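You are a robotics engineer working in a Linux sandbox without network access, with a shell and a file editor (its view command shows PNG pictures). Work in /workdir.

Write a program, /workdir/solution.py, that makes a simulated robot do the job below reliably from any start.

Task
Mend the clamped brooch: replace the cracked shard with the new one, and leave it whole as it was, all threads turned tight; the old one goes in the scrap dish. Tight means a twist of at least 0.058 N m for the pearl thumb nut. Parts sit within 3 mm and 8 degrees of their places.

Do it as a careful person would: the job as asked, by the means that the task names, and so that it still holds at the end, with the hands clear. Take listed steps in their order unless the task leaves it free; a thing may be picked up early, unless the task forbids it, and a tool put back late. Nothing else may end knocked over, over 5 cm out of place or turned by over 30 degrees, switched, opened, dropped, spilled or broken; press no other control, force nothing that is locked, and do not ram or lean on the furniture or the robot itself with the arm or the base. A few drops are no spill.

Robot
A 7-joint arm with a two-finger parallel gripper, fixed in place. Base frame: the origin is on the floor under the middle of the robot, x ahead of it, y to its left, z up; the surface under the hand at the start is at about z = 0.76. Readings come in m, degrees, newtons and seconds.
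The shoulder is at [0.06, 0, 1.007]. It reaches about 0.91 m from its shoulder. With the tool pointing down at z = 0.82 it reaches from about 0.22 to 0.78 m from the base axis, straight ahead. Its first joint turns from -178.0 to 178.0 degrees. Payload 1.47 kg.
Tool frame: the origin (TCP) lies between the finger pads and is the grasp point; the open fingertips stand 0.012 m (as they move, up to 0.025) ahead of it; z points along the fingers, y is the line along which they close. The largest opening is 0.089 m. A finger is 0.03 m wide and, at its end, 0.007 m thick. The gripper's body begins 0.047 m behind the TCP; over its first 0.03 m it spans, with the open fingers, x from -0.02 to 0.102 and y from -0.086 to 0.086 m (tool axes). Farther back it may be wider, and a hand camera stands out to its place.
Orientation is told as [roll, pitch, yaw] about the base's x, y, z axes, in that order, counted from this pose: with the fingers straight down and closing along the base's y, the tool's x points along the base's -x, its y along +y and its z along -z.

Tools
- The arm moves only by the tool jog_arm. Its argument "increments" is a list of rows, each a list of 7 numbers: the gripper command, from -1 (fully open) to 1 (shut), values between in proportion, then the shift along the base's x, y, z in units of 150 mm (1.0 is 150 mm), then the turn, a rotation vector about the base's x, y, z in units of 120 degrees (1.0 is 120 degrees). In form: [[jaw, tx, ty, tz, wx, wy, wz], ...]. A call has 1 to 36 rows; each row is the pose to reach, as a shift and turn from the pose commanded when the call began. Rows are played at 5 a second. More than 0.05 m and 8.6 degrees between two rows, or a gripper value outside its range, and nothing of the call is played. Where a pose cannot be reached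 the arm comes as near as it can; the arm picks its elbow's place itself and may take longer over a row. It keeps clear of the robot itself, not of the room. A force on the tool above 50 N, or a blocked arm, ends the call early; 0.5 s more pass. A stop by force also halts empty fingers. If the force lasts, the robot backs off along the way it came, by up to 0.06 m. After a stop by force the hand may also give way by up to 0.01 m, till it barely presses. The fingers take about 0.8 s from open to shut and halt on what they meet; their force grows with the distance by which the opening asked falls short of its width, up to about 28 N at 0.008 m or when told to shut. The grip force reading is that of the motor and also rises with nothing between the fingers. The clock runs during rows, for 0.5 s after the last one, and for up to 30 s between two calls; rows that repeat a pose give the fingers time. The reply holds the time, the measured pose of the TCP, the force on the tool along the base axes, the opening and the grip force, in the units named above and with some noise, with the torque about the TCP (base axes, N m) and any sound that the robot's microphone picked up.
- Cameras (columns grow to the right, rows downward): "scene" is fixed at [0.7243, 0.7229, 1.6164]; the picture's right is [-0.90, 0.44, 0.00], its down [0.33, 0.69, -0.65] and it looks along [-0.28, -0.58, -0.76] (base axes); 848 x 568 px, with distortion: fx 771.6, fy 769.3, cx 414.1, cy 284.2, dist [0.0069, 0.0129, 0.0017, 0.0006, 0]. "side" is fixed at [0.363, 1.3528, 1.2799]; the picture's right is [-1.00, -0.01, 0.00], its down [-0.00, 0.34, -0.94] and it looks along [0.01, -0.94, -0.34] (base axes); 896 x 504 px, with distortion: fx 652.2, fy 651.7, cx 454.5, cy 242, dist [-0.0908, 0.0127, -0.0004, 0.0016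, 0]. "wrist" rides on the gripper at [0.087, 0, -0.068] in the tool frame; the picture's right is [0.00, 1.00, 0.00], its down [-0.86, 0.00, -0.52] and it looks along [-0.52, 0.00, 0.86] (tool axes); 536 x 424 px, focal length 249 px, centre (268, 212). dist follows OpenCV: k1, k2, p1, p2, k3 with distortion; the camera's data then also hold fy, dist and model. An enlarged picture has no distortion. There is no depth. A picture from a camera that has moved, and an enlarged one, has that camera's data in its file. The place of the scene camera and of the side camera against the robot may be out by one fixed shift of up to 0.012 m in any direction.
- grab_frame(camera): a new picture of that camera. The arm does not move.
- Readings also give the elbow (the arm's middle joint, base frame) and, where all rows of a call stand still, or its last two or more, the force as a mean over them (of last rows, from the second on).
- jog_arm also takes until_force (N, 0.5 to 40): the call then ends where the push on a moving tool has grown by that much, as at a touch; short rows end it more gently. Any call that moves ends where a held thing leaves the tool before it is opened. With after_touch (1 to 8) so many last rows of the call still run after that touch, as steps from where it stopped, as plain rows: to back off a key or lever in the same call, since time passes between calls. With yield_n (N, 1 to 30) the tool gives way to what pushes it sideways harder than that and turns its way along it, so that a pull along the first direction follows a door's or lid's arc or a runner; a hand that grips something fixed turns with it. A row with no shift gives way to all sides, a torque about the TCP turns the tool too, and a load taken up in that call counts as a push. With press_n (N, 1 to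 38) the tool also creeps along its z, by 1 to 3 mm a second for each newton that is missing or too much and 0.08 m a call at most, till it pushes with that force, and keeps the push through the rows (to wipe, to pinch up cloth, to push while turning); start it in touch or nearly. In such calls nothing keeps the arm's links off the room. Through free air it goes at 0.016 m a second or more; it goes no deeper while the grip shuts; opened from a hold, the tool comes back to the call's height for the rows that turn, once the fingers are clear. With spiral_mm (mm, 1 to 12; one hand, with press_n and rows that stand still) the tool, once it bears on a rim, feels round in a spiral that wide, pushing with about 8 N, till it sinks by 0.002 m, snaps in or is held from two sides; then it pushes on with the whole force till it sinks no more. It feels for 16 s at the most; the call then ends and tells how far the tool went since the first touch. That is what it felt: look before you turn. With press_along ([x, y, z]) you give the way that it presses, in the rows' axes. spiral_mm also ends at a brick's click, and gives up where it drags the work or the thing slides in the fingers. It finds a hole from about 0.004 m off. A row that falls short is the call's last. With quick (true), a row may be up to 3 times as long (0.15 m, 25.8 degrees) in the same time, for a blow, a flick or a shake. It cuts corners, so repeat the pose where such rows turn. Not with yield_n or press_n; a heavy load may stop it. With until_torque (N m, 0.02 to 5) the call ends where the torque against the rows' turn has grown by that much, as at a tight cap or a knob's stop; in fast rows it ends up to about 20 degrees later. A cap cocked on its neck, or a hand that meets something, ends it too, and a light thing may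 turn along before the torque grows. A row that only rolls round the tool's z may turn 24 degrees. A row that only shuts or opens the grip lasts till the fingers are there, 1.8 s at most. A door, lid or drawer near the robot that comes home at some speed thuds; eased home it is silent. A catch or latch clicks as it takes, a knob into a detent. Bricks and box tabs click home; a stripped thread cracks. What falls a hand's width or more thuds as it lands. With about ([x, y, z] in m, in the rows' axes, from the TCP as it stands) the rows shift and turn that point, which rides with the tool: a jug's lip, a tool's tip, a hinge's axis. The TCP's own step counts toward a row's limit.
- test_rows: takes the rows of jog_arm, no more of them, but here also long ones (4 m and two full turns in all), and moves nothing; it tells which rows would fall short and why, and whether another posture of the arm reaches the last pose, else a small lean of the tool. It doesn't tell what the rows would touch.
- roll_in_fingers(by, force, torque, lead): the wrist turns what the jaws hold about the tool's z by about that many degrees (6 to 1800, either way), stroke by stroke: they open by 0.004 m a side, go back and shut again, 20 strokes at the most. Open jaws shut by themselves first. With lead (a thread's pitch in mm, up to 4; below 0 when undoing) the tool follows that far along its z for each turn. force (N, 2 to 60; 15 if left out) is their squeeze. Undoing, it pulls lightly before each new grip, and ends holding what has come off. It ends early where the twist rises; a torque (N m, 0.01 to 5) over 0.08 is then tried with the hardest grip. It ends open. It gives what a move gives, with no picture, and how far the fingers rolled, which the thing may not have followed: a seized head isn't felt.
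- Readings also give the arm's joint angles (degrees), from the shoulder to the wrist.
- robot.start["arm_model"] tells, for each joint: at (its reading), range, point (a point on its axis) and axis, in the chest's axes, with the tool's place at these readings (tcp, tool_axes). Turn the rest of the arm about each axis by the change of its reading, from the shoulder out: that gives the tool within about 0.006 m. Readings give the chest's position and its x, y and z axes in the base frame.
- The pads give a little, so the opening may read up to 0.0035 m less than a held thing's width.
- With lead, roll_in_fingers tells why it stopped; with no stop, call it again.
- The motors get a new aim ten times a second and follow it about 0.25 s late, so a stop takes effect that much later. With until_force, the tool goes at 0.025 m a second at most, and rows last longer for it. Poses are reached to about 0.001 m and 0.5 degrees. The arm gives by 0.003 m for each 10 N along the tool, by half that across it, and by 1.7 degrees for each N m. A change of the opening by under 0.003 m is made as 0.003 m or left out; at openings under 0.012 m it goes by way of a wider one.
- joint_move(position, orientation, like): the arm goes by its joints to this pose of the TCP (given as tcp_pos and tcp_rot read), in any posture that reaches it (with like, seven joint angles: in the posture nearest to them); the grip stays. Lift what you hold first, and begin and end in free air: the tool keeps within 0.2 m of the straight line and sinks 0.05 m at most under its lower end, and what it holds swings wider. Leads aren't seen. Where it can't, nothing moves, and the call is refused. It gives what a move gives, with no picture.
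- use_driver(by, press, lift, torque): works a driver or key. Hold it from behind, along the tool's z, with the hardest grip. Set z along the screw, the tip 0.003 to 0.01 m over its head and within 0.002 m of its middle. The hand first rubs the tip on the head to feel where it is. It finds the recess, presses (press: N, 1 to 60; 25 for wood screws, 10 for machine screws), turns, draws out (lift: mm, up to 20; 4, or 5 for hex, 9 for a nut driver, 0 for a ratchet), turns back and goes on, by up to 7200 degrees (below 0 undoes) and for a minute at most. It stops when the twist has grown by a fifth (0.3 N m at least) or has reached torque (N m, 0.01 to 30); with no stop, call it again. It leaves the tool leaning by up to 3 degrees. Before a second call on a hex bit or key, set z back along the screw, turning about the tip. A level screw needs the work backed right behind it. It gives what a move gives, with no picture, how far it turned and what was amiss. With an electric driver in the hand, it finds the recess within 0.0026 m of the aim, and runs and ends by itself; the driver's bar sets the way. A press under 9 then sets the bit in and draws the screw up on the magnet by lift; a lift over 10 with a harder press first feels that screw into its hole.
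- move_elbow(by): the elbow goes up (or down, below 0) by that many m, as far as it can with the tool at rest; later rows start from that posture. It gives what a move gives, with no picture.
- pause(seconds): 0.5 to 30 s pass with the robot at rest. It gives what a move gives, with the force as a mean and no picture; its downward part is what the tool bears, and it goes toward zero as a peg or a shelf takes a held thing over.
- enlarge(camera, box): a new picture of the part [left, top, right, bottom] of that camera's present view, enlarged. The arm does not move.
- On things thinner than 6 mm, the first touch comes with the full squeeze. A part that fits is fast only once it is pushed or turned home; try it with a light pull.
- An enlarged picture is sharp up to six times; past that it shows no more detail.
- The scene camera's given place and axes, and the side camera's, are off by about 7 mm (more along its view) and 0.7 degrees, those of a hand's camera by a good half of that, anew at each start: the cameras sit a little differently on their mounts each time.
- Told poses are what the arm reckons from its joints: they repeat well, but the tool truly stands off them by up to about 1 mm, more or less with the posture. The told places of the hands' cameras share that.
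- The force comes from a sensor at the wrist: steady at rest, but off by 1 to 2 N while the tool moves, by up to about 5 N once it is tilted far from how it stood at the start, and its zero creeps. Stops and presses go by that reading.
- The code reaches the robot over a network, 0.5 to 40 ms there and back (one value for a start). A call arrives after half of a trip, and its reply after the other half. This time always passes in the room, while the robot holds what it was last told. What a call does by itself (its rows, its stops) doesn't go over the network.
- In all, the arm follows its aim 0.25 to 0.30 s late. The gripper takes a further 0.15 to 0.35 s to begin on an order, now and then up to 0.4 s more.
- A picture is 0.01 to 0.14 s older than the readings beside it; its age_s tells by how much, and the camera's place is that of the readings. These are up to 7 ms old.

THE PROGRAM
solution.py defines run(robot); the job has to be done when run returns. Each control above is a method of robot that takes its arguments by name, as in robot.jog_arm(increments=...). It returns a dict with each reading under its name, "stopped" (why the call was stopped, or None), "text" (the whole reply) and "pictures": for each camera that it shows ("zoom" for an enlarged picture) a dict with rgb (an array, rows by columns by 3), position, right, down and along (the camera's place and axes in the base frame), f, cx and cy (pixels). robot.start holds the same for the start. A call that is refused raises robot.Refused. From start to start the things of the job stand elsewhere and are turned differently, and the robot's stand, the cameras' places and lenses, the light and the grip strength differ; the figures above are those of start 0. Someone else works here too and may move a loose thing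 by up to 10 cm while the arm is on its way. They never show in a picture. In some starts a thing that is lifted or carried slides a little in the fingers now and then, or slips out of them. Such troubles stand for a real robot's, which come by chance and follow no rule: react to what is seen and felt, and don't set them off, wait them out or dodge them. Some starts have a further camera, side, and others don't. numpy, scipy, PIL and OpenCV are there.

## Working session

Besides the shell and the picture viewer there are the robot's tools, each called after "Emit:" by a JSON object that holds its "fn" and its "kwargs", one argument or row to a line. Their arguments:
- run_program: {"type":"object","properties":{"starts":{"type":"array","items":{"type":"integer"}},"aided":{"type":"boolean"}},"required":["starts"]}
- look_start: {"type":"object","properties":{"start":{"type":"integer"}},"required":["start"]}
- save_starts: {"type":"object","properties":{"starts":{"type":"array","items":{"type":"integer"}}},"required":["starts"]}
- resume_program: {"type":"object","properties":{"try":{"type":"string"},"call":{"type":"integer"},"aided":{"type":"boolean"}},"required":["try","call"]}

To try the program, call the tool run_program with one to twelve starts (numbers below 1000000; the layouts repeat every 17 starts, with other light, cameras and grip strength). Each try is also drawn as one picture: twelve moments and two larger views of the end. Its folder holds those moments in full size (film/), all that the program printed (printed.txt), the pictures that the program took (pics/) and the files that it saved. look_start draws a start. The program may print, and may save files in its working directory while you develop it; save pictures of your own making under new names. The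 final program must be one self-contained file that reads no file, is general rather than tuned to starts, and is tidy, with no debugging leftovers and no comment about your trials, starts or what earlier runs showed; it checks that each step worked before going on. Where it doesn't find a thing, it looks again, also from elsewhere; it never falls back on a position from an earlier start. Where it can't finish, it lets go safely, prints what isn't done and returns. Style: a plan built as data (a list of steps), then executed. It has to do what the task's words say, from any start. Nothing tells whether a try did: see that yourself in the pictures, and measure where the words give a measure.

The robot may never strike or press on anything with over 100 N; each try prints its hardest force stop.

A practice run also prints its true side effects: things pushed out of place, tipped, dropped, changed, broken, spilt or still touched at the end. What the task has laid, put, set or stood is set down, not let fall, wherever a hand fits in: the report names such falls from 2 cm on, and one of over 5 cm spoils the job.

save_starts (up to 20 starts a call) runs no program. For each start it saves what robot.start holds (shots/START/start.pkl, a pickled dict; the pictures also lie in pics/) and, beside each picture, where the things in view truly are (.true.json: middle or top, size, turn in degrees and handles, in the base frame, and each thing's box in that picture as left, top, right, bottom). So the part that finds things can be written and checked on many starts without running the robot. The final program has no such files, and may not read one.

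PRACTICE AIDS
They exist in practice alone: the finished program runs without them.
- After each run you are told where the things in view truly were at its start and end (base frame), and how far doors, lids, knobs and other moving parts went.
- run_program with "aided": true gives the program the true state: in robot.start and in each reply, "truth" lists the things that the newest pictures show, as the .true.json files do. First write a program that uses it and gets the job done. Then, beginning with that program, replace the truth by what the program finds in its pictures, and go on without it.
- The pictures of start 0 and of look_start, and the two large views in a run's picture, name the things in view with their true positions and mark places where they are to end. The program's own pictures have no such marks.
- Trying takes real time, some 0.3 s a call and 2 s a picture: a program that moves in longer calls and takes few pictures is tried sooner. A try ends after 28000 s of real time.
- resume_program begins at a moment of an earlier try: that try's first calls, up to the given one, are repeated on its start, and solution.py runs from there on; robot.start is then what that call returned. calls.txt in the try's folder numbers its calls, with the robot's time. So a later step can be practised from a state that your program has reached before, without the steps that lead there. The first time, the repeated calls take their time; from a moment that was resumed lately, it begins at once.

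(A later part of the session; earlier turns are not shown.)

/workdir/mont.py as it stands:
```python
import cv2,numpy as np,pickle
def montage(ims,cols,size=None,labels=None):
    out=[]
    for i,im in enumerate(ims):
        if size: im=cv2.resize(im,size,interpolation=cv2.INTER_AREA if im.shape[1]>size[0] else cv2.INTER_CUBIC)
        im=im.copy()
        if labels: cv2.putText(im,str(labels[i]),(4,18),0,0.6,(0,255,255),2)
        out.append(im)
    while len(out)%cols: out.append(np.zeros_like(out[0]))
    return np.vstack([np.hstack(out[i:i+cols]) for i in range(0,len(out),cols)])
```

```bash
cd /workdir && ls && wc -l src/* aided1.py dev.py fitshape.py
```

```text
CAL.pkl
E0.pkl
P.pkl
aided1.py
base.py
cal1.py
dev.py
ex1.py
fitshape.py
head1.py
mont.py
pics
runs
shots
show.py
solution.py
src
start0
t1.py
t2.py
v
vis0.py
   64 src/a_head.py
   68 src/b_shapes.py
  251 src/c_vision.py
  213 aided1.py
   33 dev.py
   88 fitshape.py
  717 total
```

```bash
cd /workdir && cat aided1.py
```

```text
import math, pickle
import numpy as np, cv2
from scipy.spatial.transform import Rotation as Rot
DOWN=np.diag([-1.,1,-1]); UP=np.array([0,0,1.])
LOG=open('log.txt','w')
def log(*a):
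    print(*a,file=LOG,flush=True)
def rz(d): return Rot.from_euler('z',d,degrees=True).as_matrix()
def ry(d): return Rot.from_euler('y',d,degrees=True).as_matrix()
def pose(p,R=np.eye(3)):
    T=np.eye(4); T[:3,:3]=R; T[:3,3]=p; return T
def raised(T,h):
    T=T.copy(); T[2,3]+=h; return T
inv=np.linalg.inv
FLIP=np.diag([1.,-1,-1])
def ahead(w): return np.interp(w,[0,.008,.015,.023,.03,.045,.06,.089],[.0245,.0251,.0253,.0254,.0249,.0235,.0211,.0123])
class Slip(Exception): pass
class Arm:
    def __init__(s,robot):
        s.rb=robot; s.r=robot.start; s.gap=0.089; s.aim=s.T; s.n=0
    @property
    def T(s): return pose(s.r['tcp_pos'],Rot.from_euler('xyz',s.r['tcp_rot'],degrees=True).as_matrix()@DOWN)
    def call(s,name,**k):
        r=getattr(s.rb,name)(**k)
        if 'tcp_pos' in r: s.r=r
        if 'sound' in r['text']: log('   SOUND',r['text'].replace('\n','|'))
        return r
    def play(s,rows,**k):
        A=s.aim
        inc=[[float(np.clip(1-2*w/.089,-1,1)),*map(float,(T[:3,3]-A[:3,3])/.15),*map(float,Rot.from_matrix(T[:3,:3]@A[:3,:3].T).as_rotvec(degrees=True)/120)] for T,w in rows]
        r=s.call('jog_arm',increments=inc,**k); s.gap=rows[-1][1]
        st=r['stopped']
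        if not st: s.aim=rows[-1][0]
        elif "row's line" in st:
            s.aim=A.copy(); s.aim[2,3]=s.T[2,3]
        else: s.aim=s.T
        e=s.T[:3,3]-s.aim[:3,3]; w=Rot.from_matrix(s.T[:3,:3]@s.aim[:3,:3].T).as_rotvec(degrees=True)
        log('   jog',r['time'],len(rows),'e',np.round(e*1000,1),np.round(w,1),'F',r['force'],'w',r['width'],r['finger_force'],(st or '')[:90])
        if st and 'left the tool' in st: raise Slip(st)
        return st
    def move(s,T,step=.04,**k):
        A=s.aim; d=T[:3,3]-A[:3,3]; w=Rot.from_matrix(T[:3,:3]@A[:3,:3].T).as_rotvec()
        n=max(1,math.ceil(np.linalg.norm(d)/step),math.ceil(np.degrees(np.linalg.norm(w))/8))
        rows=[(pose(A[:3,3]+d*i/n,Rot.from_rotvec(w*i/n).as_matrix()@A[:3,:3]),s.gap) for i in range(1,n+1)]
        for i in range(0,n,36):
            st=s.play(rows[i:i+36],**k)
            if st: return st
    def travel(s,T,z):
        A=s.aim
        if A[2,3]<z-0.001: s.move(raised(A,z-A[2,3]))
        s.move(raised(T,max(0,z-T[2,3])))
        if T[2,3]<z: s.move(T)
    def settle(s,T,tol=.0003):
        for i in range(4):
            if np.linalg.norm((s.T-T)[:2,3])<=tol: break
            s.play([(raised(T,.002),s.gap),(T,s.gap)])
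    def grip(s,w): s.play([(s.aim,w)])
    def lower(s,d,f=2): return s.move(raised(s.aim,-d),step=.001,until_force=f)
    def look(s,P,half,tag):
        T=s.T; R=T[:3,:3]; d=R.T@(np.array(P)-T[:3,3])-[.087,0,-.068]
        z=d@[-.517,0,.856]; u=268+249*d[1]/z; v=212+249*(d@[-.856,0,-.517])/z; h=half*249/z
        if half>0.3: r=s.call('grab_frame',camera='wrist'); p=r['pictures']['wrist']
        else:
            h=min(h,212); u=np.clip(u,h*1.264,536-h*1.264); v=np.clip(v,h,424-h)
            r=s.call('enlarge',camera='wrist',box=[int(u-h*1.264),int(v-h),int(u+h*1.264),int(v+h)]); p=r['pictures']['zoom']
        p=dict(p,T=T,gap=s.r['width'],truth=r.get('truth'),time=s.r['time'],has_tcp='tcp_pos' in r)
        s.n+=1; pickle.dump(p,open(f'{s.n:03d}_{tag}.pkl','wb'))
        log('LOOK',s.n,tag,[(t['name'][:9],t.get('centre'),t.get('yaw'),t.get('tilt')) for t in r['truth'] if any(k in t['name'] for k in('nut','shard','spray','spoon','dish'))])
        return r['truth']
TABLE=.76
def grasp(tips,gap,x=0.,tilt=0.):
    R=FLIP@ry(tilt)
    return pose(np.array([x,0,tips])-R@[-.015 if tilt else 0,0,ahead(gap)],R)
PARTS={
 'nutA':dict(name='pearl thumb nut',seat=(.02,.043),G=grasp(.0028,.015,.008),open=.023,w=.0147,half=.025,mid=(0,0,.008),park=(-.04,-.085)),
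 'nutB':dict(name='pearl thumb nut',seat=(-.02,.043),G=grasp(.0028,.015,-.008),open=.023,w=.0147,half=.025,mid=(0,0,.008),park=(-.075,-.085)),
 'spray':dict(name='leaf spray',seat=(0,.040),G=grasp(.0035,.015),open=.02,w=.012,half=.04,mid=(0,0,.0063),park=(-.25,.085)),
 'spoon':dict(name='jewelled spoon',seat=(0,.037),G=grasp(-.003,.008,-.057,14),open=.018,w=.0067,half=.075,mid=(-.0275,0,.001),park=(-.25,0)),
 'old':dict(name='cracked shard',seat=(0,.030),G=grasp(.0005,.044),open=.06,w=.044,half=.05,mid=(0,0,.0035)),
 'new':dict(name='new shard',seat=(0,.030),G=grasp(.0005,.044),open=.06,w=.044,half=.05,mid=(0,0,.0035)),
}
def run(robot):
    a=Arm(robot)
    def find(tr,name,near=None):
        L=[t for t in tr if t['name']==name and 'centre' in t] or [t for t in tr if t['name']==name]
        if near is not None: L.sort(key=lambda t:np.linalg.norm(np.array(t.get('centre',t.get('top')))-near))
        return L[0] if L else None
    def tpose(tr,k,near):
        P=PARTS[k]; t=find(tr,P['name'],near[:3,3])
        if t is None: return None
        R=rz(t['yaw']+180)
        if k.startswith('nut'): R=B[:3,:3]
        if k=='spoon' and t['centre'][2]<TABLE+.01: R=R@ry(2.1)
        return pose(np.array(t['centre'])-R@P['mid'],R)
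    t=find(robot.start['truth'],'leaf spray'); B=pose([*t['centre'][:2],TABLE],rz(t['yaw']+180))
    def at(u,v,z,yaw=0): return B@pose([u,v,z],rz(yaw)@FLIP)
    def pt(u,v,z): return (B@[u,v,z,1])[:3]
    T=at(-.1,0,.26); az=np.degrees(np.arctan2(T[1,3],T[0,3]))
    a.call('joint_move',position=T[:3,3].tolist(),orientation=Rot.from_matrix(T[:3,:3]@DOWN).as_euler('xyz',degrees=True).tolist(),like=[float(az),20,0,100,0,60,0]); a.aim=T
    tr=a.look(pt(0,0,0),1,'over')
    where={'new':tpose(tr,'new',B)}; t=find(tr,'scrap dish'); dish=np.array(t.get('centre',t.get('top')))
    a.move(at(-.28,.03,.22)); a.look(pt(0,0,0),1,'over2')
    a.grip(0); a.travel(at(-.05,-.085,.033),TABLE+.1); a.lower(.015); log('TABLE',a.T[2,3]-.0245); a.move(raised(a.aim,.1)); a.grip(.089)
    for i,(yaw,x,z) in enumerate(((-70,-.03,.12),(0,-.06,.12),(70,-.03,.12),(0,0,.10),(0,.02,.16))):
        a.move(at(-.015,0,z,yaw)@pose([x,0,0])); a.look(pt(-.02,0,.03),.08,f'cal{i}')
    def seat(k): return B@pose([PARTS[k]['seat'][0],0,PARTS[k]['seat'][1]])
    SAFE=TABLE+.098
    def inhand(k,tag):
        P=PARTS[k]; X=a.T@inv(P['G']); tr=a.look((X@[0,0,.003,1])[:3],P['half'],tag+'_'+k)
        Y=tpose(tr,k,X); log('INHAND',k,np.round((inv(X)@Y)[:3,3]*1000,1),np.round(Rot.from_matrix((inv(X)@Y)[:3,:3]).as_rotvec(degrees=True),1))
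        return X,Y
    def pick(k,X,look=True):
        P=PARTS[k]
        a.travel(raised(X@P['G'],.035),SAFE); a.grip(.075)
        for i in range(4):
            tr=a.look((X@[*P['mid'],1])[:3],P['half']+.01,'pre_'+k)
            Y=tpose(tr,k,X)
            if Y is None:
                a.move(raised(a.aim,.15)); Y=tpose(a.look(X[:3,3],1,'search_'+k),k,X)
            d=np.linalg.norm(Y[:3,3]-X[:3,3])
            if d<.0015 and not look: break
            X=Y
            if d<.005: break
            log('MOVED',k,d); print('moved',k,d)
            a.travel(raised(X@P['G'],.035),SAFE)
        a.grip(P['open']); T=raised(X@P['G'],.012); a.move(T); a.settle(T)
        if a.lower(.012):
            log('early touch',a.T[2,3]-T[2,3]+.012); a.move(raised(a.aim,.001))
        a.grip(0); log('GRIP',k,a.r['width'],a.r['finger_force'],a.r['force'])
        inhand(k,'grip')
        a.move(raised(a.aim,.024),step=.003)
        inhand(k,'lift')
    def put(k,X,opening=None):
        P=PARTS[k]; T=raised(X@P['G'],.008)
        a.travel(raised(T,.02),SAFE); inhand(k,'down'); a.move(T)
        st=a.lower(.014); log('PUT',k,a.T[2,3]-T[2,3]+.008,st)
        X=a.T@inv(P['G'])
        a.grip(opening or P['open']); a.move(raised(a.aim,.035))
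        tr=a.look((X@[*P['mid'],1])[:3],P['half']+.01,'put_'+k)
        where[k]=X
    def park(k):
        u,v=PARTS[k]['park']; put(k,B@(pose([u,v,.002],ry(2.1)) if k=='spoon' else pose([u,v,0])))
    def nutpose(k,ang,h): return seat(k)@pose([0,0,h],rz(ang))@PARTS[k]['G']
    def stroke(k,sgn,h):
        return [(nutpose(k,-40*sgn,h),0)]+[(nutpose(k,sgn*(20*j-40),h),0) for j in range(1,5)]
    def back(k,sgn,h):
        return [(nutpose(k,40*sgn,h),.021)]+[(nutpose(k,sgn*(40-20*j),h),.021) for j in range(1,5)]
    STEP=.0007*79/360
    def unscrew(k):
        a.travel(nutpose(k,-40,.025),SAFE); a.grip(.021); a.settle(a.aim)
        log('over nut',a.lower(.025,3))
        for ang in (-40,40):
            a.move(nutpose(k,ang,0)); a.grip(0); log('FEEL',k,ang,np.round((inv(nutpose(k,ang,0))@a.T)[:3,3]*1000,2),a.r['force']); a.grip(.021)
        a.move(nutpose(k,-40,0))
        n=0
        while n<24:
            a.play(sum((stroke(k,1,(n+i)*STEP)+back(k,1,(n+i+1)*STEP) for i in range(3)),[]),quick=True); n+=3
        while n<36:
            a.play(stroke(k,1,n*STEP),quick=True); n+=1
            z=a.T[2,3]; T=a.aim; a.play([(raised(T,.002),0)]*3); log('pull',n,a.T[2,3]-z,a.r['force'])
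            if a.T[2,3]-z>.0013 and a.r['force'][2]>-2: break
            a.play([(T,0)]+back(k,1,n*STEP),quick=True)
        a.move(raised(a.aim,.015),step=.003); inhand(k,'lift')
    def fit(k):
        P=PARTS[k]; S=seat(k); top=TABLE+.050
        if k.startswith('nut'): S=S@pose([0,0,.0043],rz(40))
        h=top+.004-S[2,3]
        a.travel(raised(S@P['G'],h),SAFE)
        X,Y=inhand(k,'hover')
        G=P['G']
        if k=='new':
            D=inv(X)@Y; G=inv(pose([D[0,3],D[1,3],0],rz(Rot.from_matrix(D[:3,:3]).as_rotvec(degrees=True)[2])))@G
        for dx,dy in ((0,0),(1,0),(-1,0),(0,1),(0,-1)):
            T=raised(S@pose([dx/1000,dy/1000,0])@G,h); a.move(T); a.settle(T)
            st=a.lower(h+.003,3); dz=a.T[2,3]-T[2,3]+h
            log('FIT',k,dx,dy,round(dz*1000,1),a.r['force'],np.round((a.T-T)[:2,3]*1000,1))
            if dz<.0015: break
            print('retry',k,dz); a.move(T)
        if k.startswith('nut'): return dz
        a.grip(P['open']); a.move(raised(a.aim,.035)); a.grip(.075)
        a.look(S[:3,3],P['half']+.01,'on_'+k)
    def tighten(k,h):
        n=0
        while n<24:
            st=a.play(sum((stroke(k,-1,h-(n+i)*STEP)+back(k,-1,h-(n+i+1)*STEP) for i in range(3)),[]),quick=True); n+=3
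        while n<34:
            hh=max(0,h-n*STEP); a.grip(0)
            st=a.play([(nutpose(k,40-5*j,hh),0) for j in range(1,17)],until_torque=.11); n+=1
            ang=Rot.from_matrix((inv(B)@a.T)[:3,:3]@FLIP).as_rotvec(degrees=True)[2]
            log('TIGHT',k,n,round(ang,1),st)
            a.grip(.021); a.move(nutpose(k,40,hh))
            if st: break
        a.grip(0); st=a.play([(nutpose(k,40-5*j,hh),0) for j in range(1,17)],until_torque=.08)
        log('CHECK',k,round(Rot.from_matrix((inv(B)@a.T)[:3,:3]@FLIP).as_rotvec(degrees=True)[2],1),st)
        a.grip(.021); a.move(raised(a.aim,.03)); a.look(seat(k)[:3,3],.04,'on_'+k)
    try:
        for k in('nutA','nutB'): unscrew(k); park(k)
        for k in('spray','spoon'): pick(k,seat(k),False); park(k)
        a.travel(pose([*dish[:2],TABLE+.16],B[:3,:3]@FLIP)@pose([-.05,0,0]),SAFE); a.grip(.089); t=find(a.look(dish,.1,'dish'),'scrap dish')
        pick('old',seat('old'),False)
        for i in range(3):
            yaw=(t['yaw']+180-Rot.from_matrix(B[:3,:3]).as_rotvec(degrees=True)[2]+90)%180-90
            D=pose([*t.get('centre',t.get('top'))[:2],TABLE+.004],B[:3,:3]@rz(yaw))
            a.travel(raised(D@PARTS['old']['G'],.08)@pose([-.09,0,0]),SAFE); t2=find(a.look(D[:3,3],.09,'dish_held'),'scrap dish')
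            if t2==t: break
            print('dish',t,t2); t=t2
        put('old',D,.05)
        a.travel(raised(seat('old')@PARTS['old']['G'],.035),SAFE); a.look(pt(0,0,.03),.05,'bare')
        for k in('new','spoon','spray'): pick(k,where[k],k=='new'); fit(k)
        for k in('nutB','nutA'): pick(k,where[k],False); dz=fit(k); tighten(k,.0043+dz)
    except Slip as e:
        print('SLIP',k,a.r['time'],e); a.look(a.T[:3,3],1,'slip'); a.move(raised(a.aim,.06)); a.grip(.089); a.look(a.T[:3,3],1,'slip2'); return
    a.move(at(-.04,0,.15)); a.grip(.089); a.look(pt(-.02,0,.03),.09,'end')
```

```bash
cd /workdir && cat src/a_head.py src/b_shapes.py src/c_vision.py
```

```text
"""Mend the clamped brooch: take it apart, scrap the cracked shard, rebuild it with the new one.

Poses are 4x4 matrices in the base frame. The brooch and its parts share one frame: the origin
lies midway between the studs (for a nut, on its axis) on the underside, x runs along the studs
away from the spoon's bowl, and z points up. Shapes are given in millimetres.
"""
import math
from dataclasses import dataclass

import cv2
import numpy as np
from numpy.linalg import inv, norm
from scipy.optimize import least_squares
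from scipy.spatial.transform import Rotation

MM = 0.001


# ---------------------------------------------------------------- poses

def pose(x=0.0, y=0.0, z=0.0, yaw=0.0, pitch=0.0, roll=0.0):
    matrix = np.eye(4)
    matrix[:3, :3] = Rotation.from_euler("xyz", [roll, pitch, yaw], degrees=True).as_matrix()
    matrix[:3, 3] = x, y, z
    return matrix


def nudge(step):
    """The pose for three shifts in millimetres and a rotation vector in degrees."""
    matrix = pose(*np.multiply(step[:3], MM))
    matrix[:3, :3] = Rotation.from_rotvec(step[3:], degrees=True).as_matrix()
    return matrix


def step_between(a, b):
    """The inverse of nudge: the step that leads from pose a to pose b, in the axes of a."""
    change = inv(a) @ b
    turn = Rotation.from_matrix(change[:3, :3]).as_rotvec(degrees=True)
    return np.r_[change[:3, 3] / MM, turn]


def raised(matrix, height):
    return pose(z=height) @ matrix


def yaw_of(matrix):
    return math.degrees(math.atan2(matrix[1, 0], matrix[0, 0]))


def apply(matrix, points):
    return np.asarray(points) @ matrix[:3, :3].T + matrix[:3, 3]


def apart(a, b):
    """The horizontal distance between two poses."""
    return norm(a[:2, 3] - b[:2, 3])


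def finger_reach(gap):
    """How far the fingertips stand ahead of the TCP at this opening."""
    return MM * np.interp(gap / MM, [0, 8, 23, 30, 45, 60, 89],
                          [24.5, 25.1, 25.4, 24.9, 23.5, 21.1, 12.3])


# ---------------------------------------------------------------- shapes

def edge(corners, z, closed=True, wall=False):
    """Points along a level outline as rows of place, direction and the way that its wall faces.

    A wall's foot is seen only from the side that it faces; the outline then runs anticlockwise.
    """
    corners = np.array(corners, float)
    if closed:
        corners = np.vstack([corners, corners[:1]])
    sides = np.diff(corners, axis=0)
    ends = np.cumsum(norm(sides, axis=1))
    count = max(3, round(ends[-1] / 1.2))
    lengths = (np.arange(count) + 0.5) * ends[-1] / count
    side = np.searchsorted(ends, lengths)
    along = sides[side] / norm(sides[side], axis=1, keepdims=True)
    points = corners[side + 1] - along * (ends[side] - lengths)[:, None]
    zero = np.zeros(count)
    facing = np.c_[along[:, 1], -along[:, 0], zero] if wall else np.c_[zero, zero, zero + 1]
    return np.c_[points * MM, zero + z * MM, along, zero, facing]


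def oval(x, y, length, width=None):
    angles = np.linspace(0, 2 * np.pi, 48, endpoint=False)
    return np.c_[x + length / 2 * np.cos(angles), y + (width or length) / 2 * np.sin(angles)]


def rounded_box(x, length, width, radius):
    circle = oval(0, 0, 2 * radius)
    return circle + np.sign(circle.round(9)) * [length / 2 - radius, width / 2 - radius] + [x, 0]


def mirrored(profile):
    """The anticlockwise outline of a thing that is alike on both sides of its x axis."""
    return [(x, -y) for x, y in profile] + [(x, y) for x, y in profile[::-1] if y]


def patch(colour, spots, z):
    return colour, np.c_[spots, np.full(len(spots), z)] * MM


class Shape:
    """What a thing looks like: edges, domes (centre, radius, lowest visible z) and colours."""

    def __init__(self, edges, colours=(), domes=()):
        self.edges, self.colours, self.domes = np.vstack(edges), colours, domes
        reaches = [norm(points[:, :2], axis=1).max() for _, points in colours]
        self.radius = max([norm(self.edges[:, :2], axis=1).max(), *reaches])

    def edges_seen_from(self, eye):
        sight = eye - self.edges[:, :3]
        rows = self.edges[(sight * self.edges[:, 6:]).sum(1) > 0.15 * norm(sight, axis=1), :6]
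        for centre, radius, lowest in self.domes:
            centre = np.multiply(centre, MM)
            sight = (eye - centre) / norm(eye - centre)
            first = np.cross(sight, [0.6, 0.8, 0])
            angles = np.linspace(0, 2 * np.pi, 36, endpoint=False)[:, None]
            out = (np.cos(angles) * first + np.sin(angles) * np.cross(sight, first)) / norm(first)
            rim = np.c_[centre + radius * MM * out, np.cross(sight, out)]
            rows = np.vstack([rows, rim[rim[:, 2] > lowest * MM]])
        return rows[:, :3], rows[:, 3:]


SHARD_OUTLINE = [(-38.1, -8.8), (-28.6, -19.8), (-3.5, -21.7), (25.3, -18.6), (38.2, -10.3),
                 (38.4, 9.6), (30.3, 19), (6.5, 21.9), (-23.5, 19.6), (-37.1, 10.4)]
BROOCH = Shape([edge(SHARD_OUTLINE, 36.9)])


# ---------------------------------------------------------------- pictures

WRIST_MOUNT = np.array([[0.0, -0.856, -0.517, 0.0865],
                        [1.0, 0.0, 0.0, 0.0],
                        [0.0, -0.517, 0.856, -0.0678],
                        [0.0, 0.0, 0.0, 1.0]])
MOUNT_FREEDOM = (3, 3, 6, 0.6, 0.6, 0.6)
FLAT = (5, 5, 0, 0, 0, 8)


def ramp(value, low, high):
    return np.clip((value - low) / (high - low), 0, 1)


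def colour_map(rgb, colour):
    """How well each pixel shows the named colour, from 0 to 1."""
    red, green, blue = np.moveaxis(np.log(rgb + 8), -1, 0)
    warm, yellow = red - green, green - blue
    if colour == "teal":
        return ramp(warm, -0.1, -0.35) * ramp(yellow, 0.45, 0.25)
    if colour == "blue":
        return ramp(yellow, 0.05, -0.15) * ramp(warm, -0.5, -0.3)
    if colour == "amber":
        return ramp(warm, 0.35, 0.55)
    if colour == "grey":
        return ramp(yellow, 0.4, 0.25) * ramp(abs(warm), 0.35, 0.2)
    return ramp(yellow, 0.25, 0.4) * ramp(warm, -0.1, 0.0)


def gradients(rgb):
    lab = cv2.cvtColor(rgb / 255, cv2.COLOR_RGB2Lab) * np.float32([1, 1.5, 1.5])
    return [cv2.Scharr(lab, cv2.CV_32F, dx, 1 - dx) / 32 for dx in (1, 0)]


def sample(image, pixels):
    pixels = np.float32(np.clip(pixels, -1e4, 1e4))
    return cv2.remap(image, pixels[..., 0], pixels[..., 1], cv2.INTER_LINEAR)


class View:
    """A picture with its camera. Wrist pictures also know the tool's place and the fingers' gap."""

    def __init__(self, picture, tcp=None, gap=None, mount_error=np.zeros(6)):
        self.rgb = cv2.GaussianBlur(np.float32(picture["rgb"]), (0, 0), 0.8)
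        self.gradients = gradients(self.rgb)
        self.focal = np.array([picture["f"], picture.get("fy", picture["f"])])
        self.centre = np.array([picture["cx"], picture["cy"]]) - 0.5
        self.distortion = picture.get("dist")
        self.told = pose(*picture["position"])
        axes = np.transpose([picture["right"], picture["down"], picture["along"]])
        self.told[:3, :3] = Rotation.from_matrix(axes).as_matrix()
        self.gap = gap
        if tcp is not None:
            self.tool = self.told @ inv(WRIST_MOUNT)
            self.tool[:3, 3] = tcp
            self.told[:3, 3] = apply(self.tool, WRIST_MOUNT[:3, 3])
        self.correct(mount_error)

    def correct(self, mount_error):
        self.camera = self.told @ nudge(mount_error)
        self.clear = np.zeros(self.rgb.shape[:2], np.float32)
        self.clear[2:-2, 2:-2] = 1
        if self.gap is not None:
            for block in hand_blocks(self.gap):
                corners = np.int32(self.project(apply(self.tool, block)))
                cv2.fillConvexPoly(self.clear, cv2.convexHull(corners), 0)

    def project(self, points, camera=None):
        seen = apply(inv(self.camera if camera is None else camera), points)
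        flat = seen[..., :2] / np.maximum(seen[..., 2:], 1e-3)
        if self.distortion is not None:
            k1, k2, p1, p2 = self.distortion[:4]
            r2 = np.minimum((flat ** 2).sum(-1, keepdims=True), 1.0)
            flat = (flat * (1 + k1 * r2 + k2 * r2 ** 2) + r2 * [p2, p1]
                    + 2 * flat * (flat @ [p2, p1])[..., None])
        return flat * self.focal + self.centre

    def pixels_per_mm(self, point):
        return self.focal[0] * MM / norm(point - self.camera[:3, 3])

    def from_above(self, xs, ys, z):
        """The picture and its clear part, laid out on a level plane."""
        pixels = self.project(np.stack([*np.meshgrid(xs, ys), np.full((len(ys), len(xs)), z)], -1))
        shrink = self.pixels_per_mm([xs.mean(), ys.mean(), z]) * (xs[1] - xs[0]) / MM
        rgb = cv2.GaussianBlur(self.rgb, (0, 0), 0.4 * shrink) if shrink > 1.5 else self.rgb
        return sample(rgb, pixels), sample(self.clear, pixels)


def hand_blocks(gap):
    """Boxes, in the tool frame, that cover the fingers and the gripper's body."""
    inner, tip = gap / 2 - 0.0005, finger_reach(gap)
    spans = [((-0.02, 0.036), (-0.09, 0.09), (-0.06, -0.047))]
    for side in (-1, 1):
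        spans += [((-0.016, 0.016), (side * inner, side * (inner + 0.009)), (tip - 0.04, tip + 0.001)),
                  ((-0.014, 0.014), (side * inner, side * (inner + 0.016)), (tip - 0.05, tip - 0.014)),
                  ((-0.016, 0.016), (side * (inner + 0.002), side * 0.07), (-0.06, tip - 0.04))]
    return [np.stack(np.meshgrid(*span), -1).reshape(-1, 3) for span in spans]


# ---------------------------------------------------------------- matching shapes

def edge_matches(view, shape, place, reach):
    """Seek each visible edge point of the shape within `reach` mm across its edge.

    Returns the points in the shape's frame, the pixels found, the edges' normals and weights.
    """
    points, tangents = shape.edges_seen_from(apply(inv(place), view.camera[:3, 3]))
    pixels = view.project(apply(place, points))
    seen = sample(view.clear, pixels[None])[0] > 0.99
    points, tangents, pixels = points[seen], tangents[seen], pixels[seen]
    if not seen.any():
        return points, pixels, pixels, np.zeros(0)
    along = view.project(apply(place, points + tangents * MM)) - pixels
    normals = along[:, ::-1] * [1, -1] / norm(along, axis=1, keepdims=True)
    span = max(1.5, reach * view.pixels_per_mm(place[:3, 3]))
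    offsets = np.linspace(-span - 0.5, span + 0.5, 2 * math.ceil(2 * span) + 3)
    probes = pixels[:, None] + offsets[:, None] * normals[:, None]
    gx, gy = (sample(gradient, probes) for gradient in view.gradients)
    nx, ny = normals.T[:, :, None, None]
    strength = np.sqrt(np.maximum(((gx * nx + gy * ny) ** 2 - (gx * ny - gy * nx) ** 2).sum(-1), 0))
    before, here, after = strength[:, :-2], strength[:, 1:-1], strength[:, 2:]
    weight = ramp(here, 0.5, 2.5) * (here >= before) * (here > after)
    merit = weight * here ** 0.3 * np.exp(-(offsets[1:-1] / span) ** 2)
    best = np.arange(len(points)), merit.argmax(1)
    bend = np.maximum(2 * here[best] - before[best] - after[best], 1e-6)
    fraction = np.clip((after[best] - before[best]) / (2 * bend), -0.5, 0.5)
    offset = offsets[1:-1][best[1]] + fraction * (offsets[1] - offsets[0])
    return points, pixels + offset[:, None] * normals, normals, weight[best]


def align(views, shape, place, freedom, reaches=(3, 2, 1.2, 0.8, 0.6), mount_error=None):
    """Fit the shape's pose, and the camera mount's error if one is given, to the pictures' edges.

    `freedom` is how far each of the six parts of a nudge, and then of the error, is likely to go.
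    Returns the pose, the mount's error and the share of the visible edges that were matched.
    """
    freedom = np.array(freedom, float)
    free = np.flatnonzero(freedom)
    values = np.r_[np.zeros(6), np.zeros(6) if mount_error is None else mount_error]

    def misses(values, matches):
        result = []
        for view, (points, found, normals, _) in zip(views, matches):
            camera = None if mount_error is None else view.told @ nudge(values[6:])
            pixels = view.project(apply(place @ nudge(values[:6]), points), camera)
            result.append(((pixels - found) * normals).sum(1) / view.pixels_per_mm(place[:3, 3]))
        return np.concatenate(result)

    for reach in reaches:
        matches = [edge_matches(view, shape, place @ nudge(values[:6]), reach) for view in views]
        weights = np.concatenate([match[3] for match in matches])
        if len(weights) < 12:
            return place, values[6:], 0.0
        slopes = np.transpose([misses(values + 0.01 * np.eye(12)[i], matches) for i in free])
        slopes = (slopes - misses(values, matches)[:, None]) / 0.01
        for _ in range(4):
            miss = misses(values, matches)
            trust = weights / (1 + (miss / (0.3 * reach)) ** 2) / 0.5 ** 2
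            prior = freedom[free] ** -2
            values[free] -= np.linalg.solve(slopes.T * trust @ slopes + np.diag(prior),
                                            slopes.T @ (trust * miss) + prior * values[free])
        if mount_error is not None:
            for view in views:
                view.correct(values[6:])
    tolerance = max(0.4, 0.8 / min(view.pixels_per_mm(place[:3, 3]) for view in views))
    matched = weights * np.exp(-(misses(values, matches) / tolerance) ** 2 / 2)
    return place @ nudge(values[:6]), values[6:], matched.mean()


def colour_match(view, shape, place):
    """How well the visible parts of the shape show their colours, from 0 to 1."""
    shares = []
    for colour, points in shape.colours:
        pixels = view.project(apply(place, points))[None]
        seen = sample(view.clear, pixels)[0] > 0.99
        if seen.any():
            shares.append(colour_map(sample(view.rgb, pixels)[0][seen], colour).mean())
    return float(np.mean(shares)) if shares else 0.0


def candidates(view, shape, around, radius, yaws, cell, count):
    """The likeliest poses of the shape within `radius` of a pose, turned by one of `yaws`."""
    half, border = math.ceil(radius / cell), math.ceil(shape.radius / cell) + 2
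    steps = np.arange(-half - border, half + border + 1) * cell
    xs, ys = around[0, 3] + steps, around[1, 3] + steps
    level = pose(z=-around[2, 3]) @ pose(yaw=-yaw_of(around)) @ pose(*-around[:2, 3]) @ around
    points, tangents = shape.edges_seen_from(np.array([0, 0, 9.0]))
    keep = slice(None, None, max(1, len(points) // 120))
    layer = max(cell, 1.5 * MM)
    maps = {}

    def evidence(z, kind):
        key = round(z / layer), kind
        if key not in maps:
            rgb, clear = view.from_above(xs, ys, around[2, 3] + key[0] * layer)
            clear = cv2.erode(np.float32(clear > 0.99), np.ones((3, 3)))
            if kind == "edge":
                gx, gy = gradients(rgb)
                field = np.stack([(gx * gx - gy * gy).sum(-1), 2 * (gx * gy).sum(-1)])
                field *= clear / (norm(field, axis=0) + 3.0 ** 2)
                maps[key] = [cv2.GaussianBlur(part, (0, 0), 0.7) for part in field]
            else:
                maps[key] = [colour_map(rgb, kind) * clear]
        return maps[key]

    best = np.full((2 * half + 1, 2 * half + 1), -9, np.float32)
    best_yaw = np.zeros_like(best)
    for yaw in yaws:
        turned = pose(yaw=yaw_of(around) + yaw) @ level
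        spots, lines = apply(turned, points[keep]), apply(turned, tangents[keep])
        angles = 2 * np.arctan2(lines[:, 0], -lines[:, 1])
        terms = [(spot, "edge", np.array([math.cos(angle), math.sin(angle)]) / len(spots))
                 for spot, angle in zip(spots, angles)]
        for colour, patch in shape.colours:
            share = 0.5 / len(patch) / len(shape.colours)
            terms += [(spot, colour, [share]) for spot in apply(turned, patch)]
        score = np.zeros_like(best)
        for (x, y, z), kind, shares in terms:
            row, column = border + round(y / cell), border + round(x / cell)
            for part, share in zip(evidence(z, kind), shares):
                cv2.scaleAdd(part[row:row + len(best), column:column + len(best)], share, score, score)
        best_yaw[score > best] = yaw
        best = np.maximum(best, score)
    result = []
    for _ in range(count):
        row, column = np.unravel_index(best.argmax(), best.shape)
        spot = pose(xs[border + column], ys[border + row], around[2, 3],
                    yaw_of(around) + best_yaw[row, column])
        result.append((float(best[row, column]), spot @ level))
        cv2.circle(best, (int(column), int(row)), max(3, round(0.006 / cell)), -9, -1)
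    return result


def calibrate(views, sightings, brooch):
    """The brooch's pose and the wrist camera's mount error, from its apparent pose in each view."""
    marks = MM * np.array([[-90, 0, 35], [40, 20, 35], [40, -20, 35], [0, 0, 55]])
    targets = [view.project(apply(seen, marks)) for view, seen in zip(views, sightings)]

    def misses(values):
        place = brooch @ pose(values[0] * MM, values[1] * MM, yaw=values[2])
        return np.concatenate([values[3:] / MOUNT_FREEDOM] + [
            (view.project(apply(place, marks), view.told @ nudge(values[3:])) - target).ravel() / 3
            for view, target in zip(views, targets)])

    values = least_squares(misses, np.zeros(9), loss="soft_l1").x
    brooch = brooch @ pose(values[0] * MM, values[1] * MM, yaw=values[2])
    for view in views:
        view.correct(values[3:])
    return align(views, BROOCH, brooch, FLAT + MOUNT_FREEDOM, (2, 1.5, 1, 0.8, 0.6, 0.6), values[3:])
```

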